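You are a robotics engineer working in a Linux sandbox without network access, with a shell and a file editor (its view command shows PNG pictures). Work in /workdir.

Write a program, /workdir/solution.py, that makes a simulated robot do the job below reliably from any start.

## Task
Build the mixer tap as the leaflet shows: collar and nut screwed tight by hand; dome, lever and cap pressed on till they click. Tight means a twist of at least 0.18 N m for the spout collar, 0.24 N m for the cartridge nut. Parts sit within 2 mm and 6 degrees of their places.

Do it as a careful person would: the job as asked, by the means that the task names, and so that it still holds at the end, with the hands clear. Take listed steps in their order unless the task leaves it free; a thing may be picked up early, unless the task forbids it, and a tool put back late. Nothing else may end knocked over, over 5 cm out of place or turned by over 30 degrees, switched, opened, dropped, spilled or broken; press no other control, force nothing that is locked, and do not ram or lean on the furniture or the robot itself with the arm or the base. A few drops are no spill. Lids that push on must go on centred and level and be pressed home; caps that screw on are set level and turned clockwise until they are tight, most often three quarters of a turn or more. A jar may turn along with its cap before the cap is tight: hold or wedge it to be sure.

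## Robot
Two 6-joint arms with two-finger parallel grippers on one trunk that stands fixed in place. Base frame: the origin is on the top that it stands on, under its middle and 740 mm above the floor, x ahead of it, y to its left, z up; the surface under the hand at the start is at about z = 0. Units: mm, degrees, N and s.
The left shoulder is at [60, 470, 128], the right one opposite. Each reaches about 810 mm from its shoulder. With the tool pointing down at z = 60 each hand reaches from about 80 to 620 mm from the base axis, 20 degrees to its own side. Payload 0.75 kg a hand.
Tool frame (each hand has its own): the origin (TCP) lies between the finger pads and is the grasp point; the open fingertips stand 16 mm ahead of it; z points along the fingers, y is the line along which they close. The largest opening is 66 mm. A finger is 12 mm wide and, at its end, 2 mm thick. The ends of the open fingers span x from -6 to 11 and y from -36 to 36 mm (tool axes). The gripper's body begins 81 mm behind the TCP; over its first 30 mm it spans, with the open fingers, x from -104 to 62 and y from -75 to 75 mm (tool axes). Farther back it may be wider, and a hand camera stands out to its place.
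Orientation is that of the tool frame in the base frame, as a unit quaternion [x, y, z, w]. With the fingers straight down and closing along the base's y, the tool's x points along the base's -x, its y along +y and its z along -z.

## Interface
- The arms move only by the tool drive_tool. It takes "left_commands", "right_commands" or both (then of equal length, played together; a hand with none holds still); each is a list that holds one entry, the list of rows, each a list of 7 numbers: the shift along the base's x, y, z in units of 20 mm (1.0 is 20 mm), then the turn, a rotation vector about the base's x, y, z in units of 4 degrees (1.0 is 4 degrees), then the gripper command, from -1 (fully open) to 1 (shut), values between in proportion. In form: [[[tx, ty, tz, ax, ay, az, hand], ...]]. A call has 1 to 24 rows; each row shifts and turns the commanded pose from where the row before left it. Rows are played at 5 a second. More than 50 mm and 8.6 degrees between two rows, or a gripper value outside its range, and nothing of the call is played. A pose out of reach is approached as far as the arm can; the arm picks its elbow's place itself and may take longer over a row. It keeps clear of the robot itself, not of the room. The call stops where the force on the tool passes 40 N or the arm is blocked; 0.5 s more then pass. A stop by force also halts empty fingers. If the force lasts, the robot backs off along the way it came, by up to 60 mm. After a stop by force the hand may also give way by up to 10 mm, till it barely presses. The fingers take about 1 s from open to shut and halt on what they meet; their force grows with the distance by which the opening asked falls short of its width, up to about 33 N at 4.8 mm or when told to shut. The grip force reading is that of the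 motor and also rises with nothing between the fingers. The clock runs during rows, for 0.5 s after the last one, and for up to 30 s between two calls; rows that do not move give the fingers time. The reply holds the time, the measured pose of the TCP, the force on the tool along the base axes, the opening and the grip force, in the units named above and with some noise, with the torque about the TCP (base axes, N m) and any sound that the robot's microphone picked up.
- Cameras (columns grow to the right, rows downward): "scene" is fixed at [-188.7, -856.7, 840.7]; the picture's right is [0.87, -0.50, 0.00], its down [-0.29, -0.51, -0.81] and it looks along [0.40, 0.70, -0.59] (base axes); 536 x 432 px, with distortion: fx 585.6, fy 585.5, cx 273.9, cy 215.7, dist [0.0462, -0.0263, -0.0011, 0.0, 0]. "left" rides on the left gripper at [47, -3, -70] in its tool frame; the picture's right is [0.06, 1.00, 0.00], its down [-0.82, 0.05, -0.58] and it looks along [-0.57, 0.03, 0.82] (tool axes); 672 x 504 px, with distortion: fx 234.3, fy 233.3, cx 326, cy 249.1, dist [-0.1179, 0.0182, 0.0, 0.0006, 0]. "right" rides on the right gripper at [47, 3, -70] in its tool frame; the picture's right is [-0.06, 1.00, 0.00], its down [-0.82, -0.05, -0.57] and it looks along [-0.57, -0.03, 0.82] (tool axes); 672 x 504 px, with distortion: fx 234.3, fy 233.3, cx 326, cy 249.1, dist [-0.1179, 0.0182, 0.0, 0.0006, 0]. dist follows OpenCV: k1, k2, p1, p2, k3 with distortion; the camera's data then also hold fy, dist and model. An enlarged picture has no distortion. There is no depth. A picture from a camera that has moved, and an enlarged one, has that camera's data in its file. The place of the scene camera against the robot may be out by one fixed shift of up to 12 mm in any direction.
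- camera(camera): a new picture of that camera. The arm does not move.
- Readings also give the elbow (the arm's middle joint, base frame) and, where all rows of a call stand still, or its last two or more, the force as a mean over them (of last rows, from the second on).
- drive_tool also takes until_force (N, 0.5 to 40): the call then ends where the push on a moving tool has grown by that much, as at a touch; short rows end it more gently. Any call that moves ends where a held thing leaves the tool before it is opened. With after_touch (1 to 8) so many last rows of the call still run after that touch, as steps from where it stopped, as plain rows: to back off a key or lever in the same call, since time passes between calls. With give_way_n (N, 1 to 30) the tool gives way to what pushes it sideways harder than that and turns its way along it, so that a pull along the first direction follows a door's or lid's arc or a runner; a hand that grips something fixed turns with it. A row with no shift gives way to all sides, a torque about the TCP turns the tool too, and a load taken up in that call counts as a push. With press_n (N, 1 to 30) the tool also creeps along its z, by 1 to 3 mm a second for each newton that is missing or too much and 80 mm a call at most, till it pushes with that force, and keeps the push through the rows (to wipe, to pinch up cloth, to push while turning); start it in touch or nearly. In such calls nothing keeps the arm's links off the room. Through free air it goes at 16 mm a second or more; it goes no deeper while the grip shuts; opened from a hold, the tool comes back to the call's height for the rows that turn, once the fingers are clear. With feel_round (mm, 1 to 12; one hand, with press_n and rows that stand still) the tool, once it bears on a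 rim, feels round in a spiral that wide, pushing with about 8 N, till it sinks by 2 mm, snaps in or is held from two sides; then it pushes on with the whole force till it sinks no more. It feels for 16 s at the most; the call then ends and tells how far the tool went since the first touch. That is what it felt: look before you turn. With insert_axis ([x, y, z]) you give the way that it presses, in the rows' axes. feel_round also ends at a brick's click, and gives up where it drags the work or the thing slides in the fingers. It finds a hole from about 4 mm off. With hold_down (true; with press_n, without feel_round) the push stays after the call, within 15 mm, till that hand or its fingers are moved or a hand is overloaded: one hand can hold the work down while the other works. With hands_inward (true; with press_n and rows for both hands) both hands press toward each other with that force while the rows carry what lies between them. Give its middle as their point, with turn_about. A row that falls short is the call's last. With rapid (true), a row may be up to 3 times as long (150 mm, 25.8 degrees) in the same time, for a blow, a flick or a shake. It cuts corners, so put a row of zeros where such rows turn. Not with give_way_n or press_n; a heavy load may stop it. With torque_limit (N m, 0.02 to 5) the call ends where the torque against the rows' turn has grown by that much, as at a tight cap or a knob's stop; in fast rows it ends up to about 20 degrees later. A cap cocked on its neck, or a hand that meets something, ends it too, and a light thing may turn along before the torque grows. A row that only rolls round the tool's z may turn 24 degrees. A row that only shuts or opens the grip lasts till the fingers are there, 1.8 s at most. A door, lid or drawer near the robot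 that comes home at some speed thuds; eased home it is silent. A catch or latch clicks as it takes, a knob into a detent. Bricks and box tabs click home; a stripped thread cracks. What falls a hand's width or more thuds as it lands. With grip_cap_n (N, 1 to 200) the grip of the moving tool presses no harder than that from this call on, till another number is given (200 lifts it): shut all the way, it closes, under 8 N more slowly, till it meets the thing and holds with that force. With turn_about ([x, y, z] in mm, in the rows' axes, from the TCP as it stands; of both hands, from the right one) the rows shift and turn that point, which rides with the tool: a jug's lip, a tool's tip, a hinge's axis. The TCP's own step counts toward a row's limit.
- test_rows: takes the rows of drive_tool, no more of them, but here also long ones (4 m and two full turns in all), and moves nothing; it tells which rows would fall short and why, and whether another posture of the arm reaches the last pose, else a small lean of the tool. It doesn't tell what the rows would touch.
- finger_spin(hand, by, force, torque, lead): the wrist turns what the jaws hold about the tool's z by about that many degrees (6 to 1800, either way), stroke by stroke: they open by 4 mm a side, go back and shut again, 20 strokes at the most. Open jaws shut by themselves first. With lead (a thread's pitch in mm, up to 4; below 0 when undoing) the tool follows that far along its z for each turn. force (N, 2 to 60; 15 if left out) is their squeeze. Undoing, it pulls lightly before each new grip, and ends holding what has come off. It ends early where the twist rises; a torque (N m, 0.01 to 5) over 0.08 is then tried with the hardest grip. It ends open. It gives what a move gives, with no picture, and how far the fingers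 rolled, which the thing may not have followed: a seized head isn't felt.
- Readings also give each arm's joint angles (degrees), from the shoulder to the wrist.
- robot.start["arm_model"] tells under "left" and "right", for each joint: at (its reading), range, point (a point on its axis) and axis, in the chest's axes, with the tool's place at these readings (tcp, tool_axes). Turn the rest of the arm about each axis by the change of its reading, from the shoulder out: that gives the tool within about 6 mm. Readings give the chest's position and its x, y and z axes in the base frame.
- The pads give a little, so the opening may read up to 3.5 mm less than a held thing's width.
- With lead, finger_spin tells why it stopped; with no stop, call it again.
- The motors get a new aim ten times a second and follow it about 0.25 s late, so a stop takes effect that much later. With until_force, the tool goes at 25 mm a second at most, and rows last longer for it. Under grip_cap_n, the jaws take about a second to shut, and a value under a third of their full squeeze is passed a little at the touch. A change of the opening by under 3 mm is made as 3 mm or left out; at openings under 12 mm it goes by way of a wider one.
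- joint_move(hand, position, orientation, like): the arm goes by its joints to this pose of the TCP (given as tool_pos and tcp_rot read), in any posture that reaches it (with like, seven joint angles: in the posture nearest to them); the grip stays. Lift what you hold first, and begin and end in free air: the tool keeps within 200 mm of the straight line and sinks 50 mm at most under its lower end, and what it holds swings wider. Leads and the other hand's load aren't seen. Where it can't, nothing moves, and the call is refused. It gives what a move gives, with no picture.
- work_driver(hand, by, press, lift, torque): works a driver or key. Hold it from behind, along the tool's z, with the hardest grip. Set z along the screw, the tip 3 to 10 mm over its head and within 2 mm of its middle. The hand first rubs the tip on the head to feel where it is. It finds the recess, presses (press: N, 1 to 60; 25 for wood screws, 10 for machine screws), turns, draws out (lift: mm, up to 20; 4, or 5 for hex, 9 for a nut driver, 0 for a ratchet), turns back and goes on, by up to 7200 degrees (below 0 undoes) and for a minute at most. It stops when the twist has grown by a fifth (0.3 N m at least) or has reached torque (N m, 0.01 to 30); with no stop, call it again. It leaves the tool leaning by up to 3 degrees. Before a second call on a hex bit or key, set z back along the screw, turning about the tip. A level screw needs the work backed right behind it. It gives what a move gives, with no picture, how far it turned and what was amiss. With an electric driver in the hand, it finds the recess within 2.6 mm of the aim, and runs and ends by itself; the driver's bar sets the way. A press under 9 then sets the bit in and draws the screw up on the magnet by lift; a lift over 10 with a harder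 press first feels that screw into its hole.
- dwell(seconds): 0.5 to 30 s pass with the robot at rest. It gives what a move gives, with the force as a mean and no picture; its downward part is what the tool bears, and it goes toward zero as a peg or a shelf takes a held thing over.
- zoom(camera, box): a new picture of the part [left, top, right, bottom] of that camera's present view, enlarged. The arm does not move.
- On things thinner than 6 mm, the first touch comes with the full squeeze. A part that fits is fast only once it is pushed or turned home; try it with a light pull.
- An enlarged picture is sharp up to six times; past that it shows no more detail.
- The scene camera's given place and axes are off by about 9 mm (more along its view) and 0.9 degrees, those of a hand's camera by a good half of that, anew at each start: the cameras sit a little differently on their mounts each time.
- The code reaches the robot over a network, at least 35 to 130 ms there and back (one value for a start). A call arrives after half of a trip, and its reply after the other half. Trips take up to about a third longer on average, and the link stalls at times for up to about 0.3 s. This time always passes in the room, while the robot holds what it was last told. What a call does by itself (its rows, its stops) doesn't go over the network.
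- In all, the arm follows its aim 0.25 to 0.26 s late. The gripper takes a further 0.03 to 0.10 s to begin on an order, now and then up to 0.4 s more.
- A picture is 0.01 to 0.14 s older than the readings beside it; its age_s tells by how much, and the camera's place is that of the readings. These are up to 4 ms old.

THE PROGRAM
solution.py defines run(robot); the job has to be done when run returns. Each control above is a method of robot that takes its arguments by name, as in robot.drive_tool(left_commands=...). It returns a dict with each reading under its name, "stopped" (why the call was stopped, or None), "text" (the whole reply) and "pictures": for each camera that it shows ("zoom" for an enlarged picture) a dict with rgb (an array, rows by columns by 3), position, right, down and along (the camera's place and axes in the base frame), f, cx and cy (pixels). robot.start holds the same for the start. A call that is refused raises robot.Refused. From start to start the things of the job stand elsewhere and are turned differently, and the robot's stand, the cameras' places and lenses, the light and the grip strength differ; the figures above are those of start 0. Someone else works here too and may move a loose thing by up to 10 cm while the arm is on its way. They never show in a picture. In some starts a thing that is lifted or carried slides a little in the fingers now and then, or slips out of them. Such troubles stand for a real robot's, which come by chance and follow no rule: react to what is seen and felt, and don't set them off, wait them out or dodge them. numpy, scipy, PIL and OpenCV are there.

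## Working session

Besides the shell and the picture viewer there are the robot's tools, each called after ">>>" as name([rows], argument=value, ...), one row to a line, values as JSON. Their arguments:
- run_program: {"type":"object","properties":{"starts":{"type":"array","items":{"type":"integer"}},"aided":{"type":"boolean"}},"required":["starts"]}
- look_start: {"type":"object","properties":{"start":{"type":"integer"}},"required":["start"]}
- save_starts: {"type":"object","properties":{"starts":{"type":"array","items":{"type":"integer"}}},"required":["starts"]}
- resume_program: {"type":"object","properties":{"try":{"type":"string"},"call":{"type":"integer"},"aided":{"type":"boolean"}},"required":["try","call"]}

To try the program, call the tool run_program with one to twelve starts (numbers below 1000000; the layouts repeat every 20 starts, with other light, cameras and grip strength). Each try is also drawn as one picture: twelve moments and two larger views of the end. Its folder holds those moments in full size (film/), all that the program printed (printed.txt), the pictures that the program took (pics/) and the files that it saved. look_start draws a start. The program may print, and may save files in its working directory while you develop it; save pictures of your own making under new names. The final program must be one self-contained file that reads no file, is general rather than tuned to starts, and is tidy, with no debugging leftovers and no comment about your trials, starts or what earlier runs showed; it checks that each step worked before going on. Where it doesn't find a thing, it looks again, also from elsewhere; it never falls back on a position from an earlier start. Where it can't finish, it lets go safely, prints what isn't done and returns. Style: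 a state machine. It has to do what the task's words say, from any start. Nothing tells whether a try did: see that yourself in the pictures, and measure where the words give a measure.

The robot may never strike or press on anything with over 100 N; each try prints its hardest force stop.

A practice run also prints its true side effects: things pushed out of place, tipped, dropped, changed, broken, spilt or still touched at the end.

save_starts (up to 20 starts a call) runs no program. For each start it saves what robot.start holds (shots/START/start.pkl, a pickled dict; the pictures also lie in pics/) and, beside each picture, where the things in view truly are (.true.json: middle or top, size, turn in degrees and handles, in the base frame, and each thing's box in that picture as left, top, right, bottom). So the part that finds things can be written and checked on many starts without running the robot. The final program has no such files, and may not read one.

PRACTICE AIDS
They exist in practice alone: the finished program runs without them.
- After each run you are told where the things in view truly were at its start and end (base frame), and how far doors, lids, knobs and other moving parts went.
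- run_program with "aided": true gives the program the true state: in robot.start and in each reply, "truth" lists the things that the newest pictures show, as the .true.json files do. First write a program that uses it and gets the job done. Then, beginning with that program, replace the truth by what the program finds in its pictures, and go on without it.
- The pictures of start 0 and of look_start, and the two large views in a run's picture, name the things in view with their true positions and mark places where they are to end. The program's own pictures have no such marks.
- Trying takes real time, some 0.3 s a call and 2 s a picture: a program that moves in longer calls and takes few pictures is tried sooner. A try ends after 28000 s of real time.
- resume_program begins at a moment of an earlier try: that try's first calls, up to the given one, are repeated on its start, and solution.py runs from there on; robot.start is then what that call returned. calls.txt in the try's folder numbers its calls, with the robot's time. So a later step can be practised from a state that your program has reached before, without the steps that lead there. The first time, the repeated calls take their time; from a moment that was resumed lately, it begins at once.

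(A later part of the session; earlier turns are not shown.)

>>> run_program(starts=[1007,367,352,353,354,355,356,377,358,359], aided=true)

```text
start 1007: the program ran to its end; ended at 2171 s after 1014 calls; force stops 0; side effects: none; picture: runs/045_start1007/film.png
truly, at the start (base frame, mm): slide ring middle [470.0, 255.0, 27.0], turned 180.0 degrees; tap spout middle [416.0, 155.0, 52.0], turned -90.0 degrees; slide ring middle [380.0, 255.0, 27.0], turned 180.0 degrees; tap cartridge middle [585.0, -49.0, 35.0], turned 137.0 degrees; spout collar middle [212.0, 221.0, 19.0], turned 177.0 degrees; cartridge nut middle [391.0, -165.0, 23.0], turned 39.0 degrees; dome cover middle [535.0, -162.0, 21.0], turned -111.0 degrees; tap lever middle [447.0, -275.0, 32.0], turned -90.0 degrees; lever cap middle [330.0, -265.0, 26.0], turned -90.0 degrees; tap body middle [370.0, -15.0, 87.0], turned -90.0 degrees; tap parts board middle [370.0, -15.0, 31.0], turned -90.0 degrees; mixer tap leaflet middle [693.0, -27.0, 133.0], turned -89.0 degrees
truly, at the end (base frame, mm): slide ring middle [371.0, -11.0, 93.0], turned 110.0 degrees; tap spout middle [297.0, -10.0, 136.0], turned -91.0 degrees; slide ring middle [370.0, -11.0, 146.0], turned 89.0 degrees; tap cartridge middle [371.0, -11.0, 157.0], turned -91.0 degrees; spout collar middle [371.0, -11.0, 156.0], turned -75.0 degrees; cartridge nut middle [371.0, -11.0, 164.0], turned 97.0 degrees; dome cover middle [284.0, -360.0, 38.0], turned 0.0 degrees; tap lever middle [447.0, -275.0, 31.0], turned -90.0 degrees; lever cap middle [330.0, -265.0, 26.0], turned -90.0 degrees; tap body middle [371.0, -11.0, 87.0], turned -90.0 degrees; tap parts board middle [370.0, -15.0, 31.0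], turned -90.0 degrees; orange t-shirt middle [672.0, -434.0, 44.0], its own corners (two of the hem, then the upper outer ends) [[680.0, -527.0, 3.0], [654.0, -423.0, 2.0], [801.0, -514.0, 12.0], [613.0, -502.0, 1.0]], the middle of its top edge [704.0, -323.0, 5.0], 12% lying open
collar, grasp: the left arm stopped: stopped in row 8 (left hand): the held thing left the tool; the commanded pose is now the measured one
collar, locate: it is not here
nut, examine: it is not where it was seen
nut, examine: it is not where it was seen
dome, insert: it has caught at the rim
dome, insert: it has caught at the rim
dome, insert: it has caught at the rim
dome, insert: it has caught at the rim
dome, locate: it is not here
dome, locate: it is not here
dome, locate: it is not here
dome, locate: it is not here
dome, locate: it is not here
dome, locate: it is not here
dome, push: no hand can get at it
dome, grasp: the fingers do not get down beside it
dome, grasp: it no longer lies as it did
dome, push: no hand can get at it
dome, locate: it is not here
dome, locate: it is not here
dome, locate: it is not here
dome, locate: it is not here
dome, locate: it is not here
dome, locate: it is not here
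dome, locate: it is not here
Not done: dome, lever, cap, the spout's direction

start 367: the program ran to its end; ended at 1366 s after 783 calls; force stops 0; side effects: none; picture: runs/045_start367/film.png
truly, at the start (base frame, mm): slide ring middle [470.0, 255.0, 27.0], turned 180.0 degrees; tap spout middle [416.0, 155.0, 52.0], turned -90.0 degrees; slide ring middle [380.0, 255.0, 27.0], turned 180.0 degrees; tap cartridge middle [585.0, -49.0, 35.0], turned 137.0 degrees; spout collar middle [212.0, 221.0, 19.0], turned 177.0 degrees; cartridge nut middle [391.0, -165.0, 23.0], turned 39.0 degrees; dome cover middle [535.0, -162.0, 21.0], turned -111.0 degrees; tap lever middle [447.0, -275.0, 32.0], turned -90.0 degrees; lever cap middle [330.0, -265.0, 26.0], turned -90.0 degrees; tap body middle [370.0, -15.0, 87.0], turned -90.0 degrees; tap parts board middle [370.0, -15.0, 31.0], turned -90.0 degrees; mixer tap leaflet middle [693.0, -27.0, 133.0], turned -89.0 degrees
truly, at the end (base frame, mm): slide ring middle [376.0, -10.0, 93.0], turned 106.0 degrees; tap spout middle [301.0, -8.0, 136.0], turned -91.0 degrees; slide ring middle [375.0, -10.0, 146.0], turned 89.0 degrees; tap cartridge middle [375.0, -9.0, 157.0], turned -91.0 degrees; spout collar middle [375.0, -9.0, 156.0], turned 129.0 degrees; dome cover middle [375.0, -9.0, 173.0], turned -76.0 degrees; tap lever middle [333.0, -9.0, 204.0], turned -91.0 degrees; lever cap middle [375.0, -9.0, 212.0], turned -23.0 degrees; tap body middle [375.0, -9.0, 87.0], turned -90.0 degrees; tap parts board middle [370.0, -14.0, 31.0], turned -90.0 degrees; orange t-shirt middle [672.0, -433.0, 44.0], its own corners (two of the hem, then the upper outer ends) [[680.0, -527.0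, 3.0], [654.0, -423.0, 2.0], [801.0, -514.0, 12.0], [613.0, -502.0, 1.0]], the middle of its top edge [704.0, -323.0, 5.0], 12% lying open
nut, grasp: it no longer lies as it did
nut, examine: it is not where it was seen
The tap is built.

start 352: the program ran to its end; ended at 1083 s after 599 calls; force stops 0; side effects: none; picture: runs/045_start352/film.png
truly, at the start (base frame, mm): slide ring middle [470.0, 255.0, 27.0], turned 180.0 degrees; tap spout middle [416.0, 155.0, 52.0], turned -90.0 degrees; slide ring middle [380.0, 255.0, 27.0], turned 180.0 degrees; tap cartridge middle [362.0, -212.0, 54.0], turned -148.0 degrees; spout collar middle [203.0, 148.0, 17.0], turned 13.0 degrees; cartridge nut middle [496.0, -92.0, 23.0], turned -19.0 degrees; dome cover middle [543.0, -208.0, 18.0], turned 159.0 degrees; tap lever middle [447.0, -275.0, 32.0], turned -90.0 degrees; lever cap middle [330.0, -265.0, 26.0], turned -90.0 degrees; tap body middle [370.0, -15.0, 87.0], turned -90.0 degrees; tap parts board middle [370.0, -15.0, 31.0], turned -90.0 degrees; mixer tap leaflet middle [690.0, -15.0, 133.0], turned -90.0 degrees
truly, at the end (base frame, mm): slide ring middle [369.0, -14.0, 93.0], turned 103.0 degrees; tap spout middle [295.0, -15.0, 136.0], turned -90.0 degrees; slide ring middle [368.0, -14.0, 146.0], turned 91.0 degrees; spout collar middle [368.0, -15.0, 156.0], turned 120.0 degrees; cartridge nut middle [368.0, -15.0, 164.0], turned 13.0 degrees; dome cover middle [368.0, -15.0, 173.0], turned -160.0 degrees; tap lever middle [327.0, -14.0, 204.0], turned -91.0 degrees; lever cap middle [369.0, -15.0, 212.0], turned -19.0 degrees; tap body middle [368.0, -15.0, 87.0], turned -90.0 degrees; tap parts board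 middle [370.0, -15.0, 31.0], turned -90.0 degrees; orange t-shirt middle [672.0, -434.0, 44.0], its own corners (two of the hem, then the upper outer ends) [[680.0, -527.0, 3.0], [654.0, -423.0, 2.0], [801.0, -514.0, 12.0], [613.0, -502.0, 1.0]], the middle of its top edge [704.0, -323.0, 5.0], 12% lying open
The tap is built.

start 353: the program ran to its end; ended at 1122 s after 630 calls; force stops 0; side effects: none; picture: runs/045_start353/film.png
truly, at the start (base frame, mm): slide ring middle [470.0, 255.0, 27.0], turned 180.0 degrees; tap spout middle [416.0, 155.0, 52.0], turned -90.0 degrees; slide ring middle [380.0, 255.0, 27.0], turned 180.0 degrees; tap cartridge middle [340.0, -175.0, 56.0], turned -90.0 degrees; spout collar middle [202.0, 233.0, 16.0], turned 42.0 degrees; cartridge nut middle [420.0, -175.0, 23.0], turned -90.0 degrees; dome cover middle [499.0, -140.0, 22.0], turned -11.0 degrees; tap lever middle [447.0, -275.0, 32.0], turned -90.0 degrees; lever cap middle [330.0, -265.0, 26.0], turned -90.0 degrees; tap body middle [370.0, -15.0, 87.0], turned -90.0 degrees; tap parts board middle [370.0, -15.0, 31.0], turned -90.0 degrees; mixer tap leaflet middle [706.0, 83.0, 133.0], turned -79.0 degrees
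truly, at the end (base frame, mm): slide ring middle [371.0, -14.0, 93.0], turned 174.0 degrees; tap spout middle [296.0, -13.0, 136.0], turned -90.0 degrees; slide ring middle [370.0, -14.0, 146.0], turned 89.0 degrees; tap cartridge middle [371.0, -15.0, 157.0], turned -90.0 degrees; spout collar middle [370.0, -15.0, 156.0], turned 147.0 degrees; cartridge nut middle [370.0, -15.0, 164.0], turned -123.0 degrees; dome cover middle [370.0, -15.0, 173.0], turned 8.0 degrees; tap lever middle [329.0, -14.0, 204.0], turned -90.0 degrees; lever cap middle [371.0, -15.0, 212.0], turned -134.0 degrees; tap body middle [370.0, -15.0, 87.0], turned -91.0 degrees; tap parts board middle [370.0, -15.0, 31.0], turned -90.0 degrees; orange t-shirt middle [672.0, -434.0, 44.0], its own corners (two of the hem, then the upper outer ends) [[680.0, -527.0, 3.0], [654.0, -423.0, 2.0], [801.0, -514.0, 12.0], [613.0, -502.0, 1.0]], the middle of its top edge [704.0, -323.0, 5.0], 12% lying open
The tap is built.

start 354: the program ran to its end; ended at 1065 s after 589 calls; force stops 0; side effects: none; picture: runs/045_start354/film.png
truly, at the start (base frame, mm): slide ring middle [470.0, 255.0, 27.0], turned 180.0 degrees; tap spout middle [416.0, 155.0, 52.0], turned -90.0 degrees; slide ring middle [380.0, 255.0, 27.0], turned 180.0 degrees; tap cartridge middle [499.0, 88.0, 54.0], turned -98.0 degrees; spout collar middle [174.0, 159.0, 7.0], turned -50.0 degrees; cartridge nut middle [385.0, -174.0, 23.0], turned -97.0 degrees; dome cover middle [460.0, -156.0, 22.0], turned -123.0 degrees; tap lever middle [447.0, -275.0, 31.0], turned -90.0 degrees; lever cap middle [330.0, -265.0, 26.0], turned -90.0 degrees; tap body middle [370.0, -15.0, 87.0], turned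 -90.0 degrees; tap parts board middle [370.0, -15.0, 31.0], turned -90.0 degrees; mixer tap leaflet middle [680.0, 62.0, 133.0], turned -87.0 degrees
truly, at the end (base frame, mm): slide ring middle [368.0, -15.0, 93.0], turned 121.0 degrees; tap spout middle [293.0, -14.0, 136.0], turned -91.0 degrees; slide ring middle [367.0, -15.0, 146.0], turned 56.0 degrees; tap cartridge middle [368.0, -15.0, 157.0], turned -89.0 degrees; spout collar middle [368.0, -15.0, 156.0], turned -104.0 degrees; dome cover middle [368.0, -15.0, 173.0], turned -88.0 degrees; tap lever middle [326.0, -16.0, 204.0], turned -89.0 degrees; lever cap middle [368.0, -15.0, 212.0], turned -20.0 degrees; tap body middle [368.0, -15.0, 87.0], turned -90.0 degrees; tap parts board middle [370.0, -15.0, 31.0], turned -90.0 degrees; orange t-shirt middle [672.0, -434.0, 44.0], its own corners (two of the hem, then the upper outer ends) [[680.0, -527.0, 3.0], [654.0, -423.0, 2.0], [801.0, -514.0, 12.0], [613.0, -502.0, 1.0]], the middle of its top edge [704.0, -323.0, 5.0], 12% lying open
The tap is built.

start 355: the program ran to its end; ended at 1142 s after 624 calls; force stops 1, the hardest at 43 N; side effects: none; picture: runs/045_start355/film.png
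truly, at the start (base frame, mm): slide ring middle [470.0, 255.0, 27.0], turned 180.0 degrees; tap spout middle [416.0, 155.0, 52.0], turned -90.0 degrees; slide ring middle [380.0, 255.0, 27.0], turned 180.0 degrees; tap cartridge middle [509.0, -184.0, 54.0], turned -164.0 degrees; spout collar middle [225.0, 136.0, 19.0], turned -166.0 degrees; cartridge nut middle [406.0, -202.0, 23.0], turned -19.0 degrees; dome cover middle [509.0, -40.0, 22.0], turned -121.0 degrees; tap lever middle [447.0, -275.0, 32.0], turned -90.0 degrees; lever cap middle [330.0, -265.0, 26.0], turned -90.0 degrees; tap body middle [370.0, -15.0, 87.0], turned -90.0 degrees; tap parts board middle [370.0, -15.0, 31.0], turned -90.0 degrees; mixer tap leaflet middle [671.0, 13.0, 133.0], turned -90.0 degrees
truly, at the end (base frame, mm): slide ring middle [368.0, -16.0, 93.0], turned -176.0 degrees; tap spout middle [294.0, -15.0, 136.0], turned -90.0 degrees; slide ring middle [367.0, -16.0, 146.0], turned -178.0 degrees; tap cartridge middle [368.0, -16.0, 157.0], turned -91.0 degrees; spout collar middle [368.0, -16.0, 156.0], turned 178.0 degrees; cartridge nut middle [368.0, -16.0, 164.0], turned 36.0 degrees; dome cover middle [368.0, -16.0, 173.0], turned -101.0 degrees; tap lever middle [326.0, -15.0, 204.0], turned -91.0 degrees; lever cap middle [367.0, -16.0, 212.0], turned -24.0 degrees; tap body middle [368.0, -16.0, 87.0], turned -91.0 degrees; tap parts board middle [370.0, -15.0, 31.0], turned -90.0 degrees; orange t-shirt middle [672.0, -434.0, 44.0], its own corners (two of the hem, then the upper outer ends) [[680.0, -527.0, 3.0], [654.0, -423.0, 2.0], [801.0, -514.0, 12.0], [613.0, -502.0, 1.0]], the middle of its top edge [704.0, -323.0, 5.0], 12% lying open
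The tap is built.

start 356: the program ran to its end; ended at 1159 s after 635 calls; force stops 1, the hardest at 40 N; side effects: none; picture: runs/045_start356/film.png
truly, at the start (base frame, mm): slide ring middle [470.0, 255.0, 27.0], turned 180.0 degrees; tap spout middle [416.0, 155.0, 52.0], turned -90.0 degrees; slide ring middle [380.0, 255.0, 27.0], turned 180.0 degrees; tap cartridge middle [523.0, -182.0, 53.0], turned -78.0 degrees; spout collar middle [270.0, 193.0, 19.0], turned 12.0 degrees; cartridge nut middle [514.0, -107.0, 23.0], turned 21.0 degrees; dome cover middle [449.0, -200.0, 22.0], turned 159.0 degrees; tap lever middle [447.0, -275.0, 32.0], turned -90.0 degrees; lever cap middle [330.0, -265.0, 26.0], turned -90.0 degrees; tap body middle [370.0, -15.0, 87.0], turned -90.0 degrees; tap parts board middle [370.0, -15.0, 31.0], turned -90.0 degrees; mixer tap leaflet middle [672.0, 17.0, 133.0], turned -88.0 degrees
truly, at the end (base frame, mm): slide ring middle [369.0, -16.0, 93.0], turned -173.0 degrees; tap spout middle [295.0, -16.0, 136.0], turned -90.0 degrees; slide ring middle [368.0, -16.0, 146.0], turned 92.0 degrees; tap cartridge middle [369.0, -17.0, 157.0], turned -92.0 degrees; spout collar middle [369.0, -16.0, 156.0], turned 61.0 degrees; cartridge nut middle [369.0, -16.0, 164.0], turned 36.0 degrees; dome cover middle [369.0, -16.0, 173.0], turned 160.0 degrees; tap lever middle [327.0, -15.0, 204.0], turned -92.0 degrees; lever cap middle [369.0, -17.0, 212.0], turned -115.0 degrees; tap body middle [369.0, -16.0, 87.0], turned -91.0 degrees; tap parts board middle [370.0, -15.0, 31.0], turned -90.0 degrees; orange t-shirt middle [672.0, -434.0, 44.0], its own corners (two of the hem, then the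 upper outer ends) [[680.0, -527.0, 3.0], [654.0, -423.0, 2.0], [801.0, -514.0, 12.0], [613.0, -502.0, 1.0]], the middle of its top edge [704.0, -323.0, 5.0], 12% lying open
collar, grasp: the left arm stopped: stopped in row 8 (left hand): the held thing left the tool; the commanded pose is now the measured one
The tap is built.

start 377: the program ran to its end; ended at 1457 s after 771 calls; force stops 0; side effects: none; picture: runs/045_start377/film.png
truly, at the start (base frame, mm): slide ring middle [470.0, 205.0, 27.0], turned 180.0 degrees; tap spout middle [416.0, 105.0, 52.0], turned -90.0 degrees; slide ring middle [380.0, 205.0, 27.0], turned 180.0 degrees; tap cartridge middle [619.0, -202.0, 18.0], turned 85.0 degrees; spout collar middle [186.0, 125.0, 13.0], turned -111.0 degrees; cartridge nut middle [413.0, -270.0, 23.0], turned 174.0 degrees; dome cover middle [508.0, -120.0, 22.0], turned -14.0 degrees; tap lever middle [447.0, -325.0, 32.0], turned -90.0 degrees; lever cap middle [330.0, -315.0, 26.0], turned -90.0 degrees; tap body middle [370.0, -65.0, 87.0], turned -90.0 degrees; tap parts board middle [370.0, -65.0, 31.0], turned -90.0 degrees; mixer tap leaflet middle [683.0, 50.0, 133.0], turned -85.0 degrees
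truly, at the end (base frame, mm): slide ring middle [367.0, -64.0, 93.0], turned -154.0 degrees; tap spout middle [293.0, -63.0, 136.0], turned -91.0 degrees; slide ring middle [366.0, -64.0, 146.0], turned -158.0 degrees; spout collar middle [367.0, -64.0, 156.0], turned -56.0 degrees; cartridge nut middle [367.0, -64.0, 164.0], turned 169.0 degrees; dome cover middle [367.0, -64.0, 173.0], turned -5.0 degrees; tap lever middle [325.0, -64.0, 204.0], turned -91.0 degrees; lever cap middle [367.0, -65.0, 212.0], turned -75.0 degrees; tap body middle [367.0, -64.0, 87.0], turned -91.0 degrees; tap parts board middle [370.0, -65.0, 31.0], turned -90.0 degrees; orange t-shirt middle [672.0, -484.0, 44.0], its own corners (two of the hem, then the upper outer ends) [[680.0, -577.0, 3.0], [654.0, -473.0, 2.0], [801.0, -564.0, 12.0], [613.0, -552.0, 1.0]], the middle of its top edge [704.0, -373.0, 5.0], 12% lying open
collar, grasp: it no longer lies as it did
collar, examine: it is not where it was seen
collar, examine: it is not where it was seen
The tap is built.

start 358: the program ran to its end; ended at 1165 s after 626 calls; force stops 0; side effects: none; picture: runs/045_start358/film.png
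truly, at the start (base frame, mm): slide ring middle [470.0, 255.0, 27.0], turned 180.0 degrees; tap spout middle [416.0, 155.0, 52.0], turned -90.0 degrees; slide ring middle [380.0, 255.0, 27.0], turned 180.0 degrees; tap cartridge middle [345.0, -213.0, 54.0], turned 178.0 degrees; spout collar middle [259.0, 189.0, 19.0], turned 28.0 degrees; cartridge nut middle [396.0, -147.0, 23.0], turned -14.0 degrees; dome cover middle [524.0, -125.0, 22.0], turned -147.0 degrees; tap lever middle [447.0, -275.0, 32.0], turned -90.0 degrees; lever cap middle [330.0, -265.0, 26.0], turned -90.0 degrees; tap body middle [370.0, -15.0, 87.0], turned -90.0 degrees; tap parts board middle [370.0, -15.0, 31.0], turned -90.0 degrees; mixer tap leaflet middle [691.0, -2.0, 133.0], turned -91.0 degrees
truly, at the end (base frame, mm): slide ring middle [371.0, -11.0, 93.0], turned -166.0 degrees; tap spout middle [297.0, -11.0, 136.0], turned -90.0 degrees; slide ring middle [371.0, -11.0, 146.0], turned 157.0 degrees; tap cartridge middle [371.0, -12.0, 157.0], turned -91.0 degrees; spout collar middle [371.0, -12.0, 156.0], turned 85.0 degrees; cartridge nut middle [371.0, -12.0, 164.0], turned 31.0 degrees; dome cover middle [371.0, -12.0, 173.0], turned -127.0 degrees; tap lever middle [329.0, -11.0, 204.0], turned -91.0 degrees; lever cap middle [371.0, -12.0, 212.0], turned -147.0 degrees; tap body middle [371.0, -12.0, 87.0], turned -90.0 degrees; tap parts board middle [370.0, -15.0, 31.0], turned -90.0 degrees; orange t-shirt middle [672.0, -434.0, 44.0], its own corners (two of the hem, then the upper outer ends) [[680.0, -527.0, 3.0], [654.0, -423.0, 2.0], [801.0, -514.0, 12.0], [613.0, -502.0, 1.0]], the middle of its top edge [704.0, -323.0, 5.0], 12% lying open
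The tap is built.

start 359: the program ran to its end; ended at 1073 s after 621 calls; force stops 0; side effects: none; picture: runs/045_start359/film.png
truly, at the start (base frame, mm): slide ring middle [470.0, 205.0, 27.0], turned 180.0 degrees; tap spout middle [416.0, 105.0, 52.0], turned -90.0 degrees; slide ring middle [380.0, 205.0, 27.0], turned 180.0 degrees; tap cartridge middle [424.0, -238.0, 54.0], turned -167.0 degrees; spout collar middle [268.0, 197.0, 19.0], turned 13.0 degrees; cartridge nut middle [507.0, -104.0, 23.0], turned -46.0 degrees; dome cover middle [498.0, -251.0, 22.0], turned -124.0 degrees; tap lever middle [447.0, -325.0, 32.0], turned -90.0 degrees; lever cap middle [330.0, -315.0, 26.0], turned -90.0 degrees; tap body middle [370.0, -65.0, 87.0], turned -90.0 degrees; tap parts board middle [370.0, -65.0, 31.0], turned -90.0 degrees; mixer tap leaflet middle [688.0, -68.0, 133.0], turned -91.0 degrees
truly, at the end (base frame, mm): slide ring middle [368.0, -66.0, 93.0], turned 106.0 degrees; tap spout middle [293.0, -65.0, 136.0], turned -91.0 degrees; slide ring middle [366.0, -66.0, 146.0], turned 67.0 degrees; tap cartridge middle [367.0, -66.0, 157.0], turned -92.0 degrees; spout collar middle [367.0, -66.0, 156.0], turned 8.0 degrees; cartridge nut middle [367.0, -66.0, 164.0], turned -41.0 degrees; dome cover middle [367.0, -66.0, 173.0], turned -97.0 degrees; tap lever middle [325.0, -65.0, 204.0], turned -92.0 degrees; lever cap middle [367.0, -66.0, 212.0], turned -89.0 degrees; tap body middle [367.0, -66.0, 87.0], turned -91.0 degrees; tap parts board middle [370.0, -65.0, 31.0], turned -90.0 degrees
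lower slide ring, insert: it has caught at the rim
upper slide ring, examine: this one is the collar
The tap is built.
```

```bash
cd /workdir && ls && wc -l src/*
```

```text
__pycache__
build.sh
cal.py
cal2.py
cal3.py
cal4.py
cal_005_start1.pkl
cal_006_start0.pkl
cal_006_start3.pkl
cal_008_start1.pkl
cal_008_start5.pkl
data.py
drag.py
dry.py
dv.py
dyn.py
dyn2.py
dyn3.py
dyn4.py
dyn5.py
dyn6.py
ed.py
exp
final_044.py
geo.py
hull.py
kin.py
lagdump.py
lagsets.pkl
lib0.py
lib1.py
map0.pkl
meas.py
mont.py
mounts.pkl
off.py
ofl.py
pics
runs
shots
slab1.pkl
solution.py
src
src_030
src_031
src_032
src_035
src_037
src_039
src_043
src_044
src_old1
src_old2
start0
strip.py
t1.py
t10.py
t11.py
t12.py
t13.py
t14.py
t15.py
t16.py
t17.py
t18.py
t19.py
t2.py
t20.py
t21.py
t22.py
t23.py
t24.py
t25.py
t26.py
t27.py
t28.py
t29.py
t3.py
t30.py
t31.py
t32.py
t33.py
t34.py
t34b.py
t35.py
t36.py
t37.py
t38.py
t39.py
t4.py
t40.py
t41.py
t42.py
t43.py
t44.py
t45.py
t46.py
t47.py
t48.py
t49.py
t5.py
t50.py
t51.py
t52.py
t53.py
t54.py
t55.py
t56.py
t57.py
t58.py
t59.py
t6.py
t60.py
t61.py
t62.py
t63.py
t64.py
t65.py
t66.py
t67.py
t68.py
t69.py
t7.py
t70.py
t71.py
t72.py
t73.py
t8.py
t9.py
v
   215 src/a_base.py
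   177 src/b_slab.py
    63 src/c_chain.py
   105 src/d_room.py
   408 src/e_arm.py
   110 src/f_survey.py
   189 src/g_shape.py
    82 src/h_parts.py
   294 src/i_search.py
   304 src/j_handle.py
   203 src/l_screw.py
   417 src/m_job.py
    73 src/z_dev.py
  2640 total
```

```bash
cd /workdir && ls runs | tail -30 && ls runs/045_start1007 && grep -n "SETBACK\|STATE" runs/045_start1007/log.txt | head -150
```

```text
043_start344
043_start345
043_start346
043_start347
043_start348
043_start349
043_start351
043_start357
044_start1000
044_start1001
044_start1002
044_start1003
044_start1004
044_start1005
044_start1006
044_start1007
044_start1008
044_start1009
044_start1010
044_start1011
045_start1007
045_start352
045_start353
045_start354
045_start355
045_start356
045_start358
045_start359
045_start367
045_start377
calls.txt
ck.pkl
ck_start.pkl
film
film.png
log.pkl
log.txt
pics
printed.txt
solution.py
state.pkl
1:STATE survey lower slide ring left call 0 t 0.0 real 0
2:STATE scan lower slide ring left call 32 t 73.3 real 74
13:STATE choose lower slide ring left call 53 t 118.9 real 206
14:STATE examine lower slide ring left call 53 t 118.9 real 206
18:STATE grasp lower slide ring left call 55 t 145.1 real 223
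27:STATE bring lower slide ring left call 65 t 162.7 real 244
32:STATE insert lower slide ring left call 69 t 173.0 real 257
53:STATE inspect lower slide ring left call 89 t 197.8 real 293
57:STATE choose lower slide ring left call 92 t 202.1 real 298
58:STATE examine spout left call 92 t 202.1 real 298
61:STATE grasp spout left call 95 t 207.4 real 306
70:STATE bring spout left call 107 t 230.0 real 338
75:STATE insert spout left call 112 t 240.4 real 352
99:STATE inspect spout left call 136 t 271.0 real 406
103:STATE choose spout left call 141 t 274.8 real 413
104:STATE examine upper slide ring left call 141 t 274.8 real 413
108:STATE grasp upper slide ring left call 143 t 280.9 real 419
117:STATE bring upper slide ring left call 153 t 299.9 real 440
122:STATE insert upper slide ring left call 157 t 311.1 real 455
135:STATE inspect upper slide ring left call 169 t 325.7 real 474
139:STATE choose upper slide ring left call 172 t 328.4 real 478
140:STATE examine collar left call 172 t 328.4 real 478
143:STATE grasp collar left call 174 t 333.5 real 482
151:SETBACK collar grasp the left arm stopped: stopped in row 8 (left hand): the held thing left the tool; the commanded pose is now the measured one 
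152:STATE recover collar left call 183 t 351.4 real 504
153:STATE examine collar left call 185 t 355.6 real 507
154:STATE locate collar left call 185 t 355.6 real 507
163:SETBACK collar locate it is not here 
164:STATE recover collar left call 197 t 378.8 real 552
165:STATE scan collar left call 199 t 403.1 real 567
172:STATE choose collar left call 220 t 443.6 real 618
173:STATE examine collar left call 220 t 443.6 real 618
174:STATE locate collar left call 220 t 443.6 real 618
186:STATE grasp collar left call 231 t 482.8 real 657
195:STATE bring collar left call 242 t 512.1 real 682
200:STATE insert collar left call 247 t 526.0 real 700
216:STATE fasten collar left call 262 t 544.2 real 733
217:STATE screw collar left call 262 t 544.2 real 733
273:STATE inspect collar right call 340 t 715.4 real 1031
277:STATE choose collar right call 343 t 718.0 real 1034
278:STATE examine cartridge right call 343 t 718.0 real 1034
282:STATE grasp cartridge right call 345 t 723.2 real 1038
295:STATE bring cartridge right call 357 t 744.5 real 1060
302:STATE insert cartridge right call 362 t 759.4 real 1077
325:STATE inspect cartridge right call 383 t 784.4 real 1118
330:STATE fasten cartridge right call 387 t 788.6 real 1124
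331:STATE key cartridge right call 387 t 788.6 real 1124
388:STATE inspect cartridge right call 447 t 886.7 real 1309
393:STATE fasten cartridge right call 451 t 891.3 real 1313
394:STATE key cartridge right call 451 t 891.3 real 1313
408:STATE inspect cartridge right call 467 t 921.7 real 1365
413:STATE choose cartridge right call 471 t 926.0 real 1369
414:STATE examine nut right call 471 t 926.0 real 1369
416:SETBACK nut examine it is not where it was seen 
417:STATE recover nut right call 473 t 930.6 real 1375
418:STATE scan nut right call 475 t 934.8 real 1378
423:STATE choose nut right call 496 t 975.0 real 1423
424:STATE examine nut right call 496 t 975.0 real 1423
426:SETBACK nut examine it is not where it was seen 
427:STATE recover nut right call 499 t 992.5 real 1435
428:STATE scan nut right call 501 t 996.6 real 1437
433:STATE choose nut right call 522 t 1038.1 real 1480
434:STATE examine nut right call 522 t 1038.1 real 1480
435:STATE locate nut right call 522 t 1038.1 real 1480
448:STATE grasp nut right call 533 t 1070.3 real 1510
458:STATE bring nut right call 544 t 1094.5 real 1530
463:STATE insert nut right call 548 t 1105.5 real 1542
481:STATE fasten nut right call 565 t 1126.0 real 1577
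482:STATE screw nut right call 565 t 1126.0 real 1577
533:STATE inspect nut right call 636 t 1280.5 real 1865
537:STATE choose nut right call 640 t 1285.1 real 1870
538:STATE examine dome right call 640 t 1285.1 real 1870
541:STATE grasp dome right call 642 t 1291.0 real 1875
558:STATE bring dome right call 658 t 1311.2 real 1910
568:STATE bring dome right call 664 t 1325.2 real 1945
578:STATE bring dome right call 669 t 1334.5 real 1981
584:STATE insert dome right call 672 t 1344.0 real 1990
595:SETBACK dome insert it has caught at the rim 
596:STATE recover dome right call 681 t 1356.9 real 2012
599:STATE bring dome right call 683 t 1362.0 real 2019
605:STATE insert dome right call 686 t 1363.8 real 2023
616:SETBACK dome insert it has caught at the rim 
617:STATE recover dome right call 695 t 1377.3 real 2047
620:STATE bring dome right call 697 t 1382.2 real 2054
626:STATE insert dome right call 700 t 1384.0 real 2057
644:SETBACK dome insert it has caught at the rim 
645:STATE recover dome right call 721 t 1411.3 real 2093
648:STATE bring dome right call 723 t 1415.5 real 2098
654:STATE insert dome right call 726 t 1417.3 real 2102
668:SETBACK dome insert it has caught at the rim 
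669:STATE recover dome right call 741 t 1438.0 real 2131
672:STATE bring dome right call 743 t 1442.2 real 2136
674:STATE lay_down dome right call 743 t 1442.2 real 2136
680:STATE examine dome right call 751 t 1471.2 real 2172
681:STATE locate dome right call 751 t 1471.2 real 2172
698:SETBACK dome locate it is not here 
699:STATE recover dome right call 762 t 1493.5 real 2214
700:STATE scan dome right call 764 t 1521.3 real 2230
704:STATE choose dome right call 785 t 1561.9 real 2276
705:STATE examine dome right call 785 t 1561.9 real 2276
706:STATE locate dome right call 785 t 1561.9 real 2276
711:SETBACK dome locate it is not here 
712:STATE recover dome right call 796 t 1598.2 real 2302
713:STATE examine dome right call 798 t 1604.5 real 2306
714:STATE locate dome right call 798 t 1604.5 real 2306
720:SETBACK dome locate it is not here 
721:STATE recover dome right call 808 t 1623.4 real 2325
722:STATE examine dome right call 810 t 1629.7 real 2328
723:STATE locate dome right call 810 t 1629.7 real 2328
728:SETBACK dome locate it is not here 
729:STATE recover dome right call 820 t 1648.9 real 2346
730:STATE examine dome right call 822 t 1654.9 real 2349
731:STATE locate dome right call 822 t 1654.9 real 2349
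748:SETBACK dome locate it is not here 
749:STATE recover dome right call 832 t 1674.0 real 2388
750:STATE examine dome right call 834 t 1701.3 real 2405
751:STATE locate dome right call 834 t 1701.3 real 2405
768:SETBACK dome locate it is not here 
769:STATE recover dome left call 845 t 1720.6 real 2448
770:STATE examine dome left call 847 t 1749.0 real 2465
771:STATE locate dome left call 847 t 1749.0 real 2465
785:STATE grasp dome left call 856 t 1761.4 real 2497
786:STATE push dome left call 856 t 1761.4 real 2505
787:SETBACK dome push no hand can get at it 
788:STATE recover dome left call 856 t 1761.4 real 2506
789:STATE examine dome left call 858 t 1793.2 real 2527
790:STATE locate dome left call 858 t 1793.2 real 2527
800:STATE grasp dome left call 867 t 1804.8 real 2544
808:SETBACK dome grasp the fingers do not get down beside it 
809:STATE recover dome left call 875 t 1825.0 real 2571
810:STATE examine dome left call 877 t 1828.8 real 2578
811:STATE locate dome left call 877 t 1828.8 real 2578
821:STATE grasp dome left call 887 t 1843.0 real 2599
825:SETBACK dome grasp it no longer lies as it did 
826:STATE recover dome right call 891 t 1863.0 real 2618
827:STATE examine dome right call 893 t 1866.9 real 2621
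828:STATE locate dome right call 893 t 1866.9 real 2621
840:STATE grasp dome left call 903 t 1882.3 real 2642
841:STATE push dome left call 903 t 1882.3 real 2651
842:SETBACK dome push no hand can get at it 
843:STATE recover dome left call 903 t 1882.3 real 2652
844:STATE examine dome left call 905 t 1901.9 real 2662
845:STATE locate dome left call 905 t 1901.9 real 2662
858:SETBACK dome locate it is not here 
859:STATE recover dome left call 914 t 1912.2 real 2693
860:STATE examine dome left call 916 t 1935.7 real 2706
861:STATE locate dome left call 916 t 1935.7 real 2706
866:SETBACK dome locate it is not here 
867:STATE recover dome right call 927 t 1957.2 real 2728
868:STATE examine dome right call 929 t 1963.5 real 2731
```

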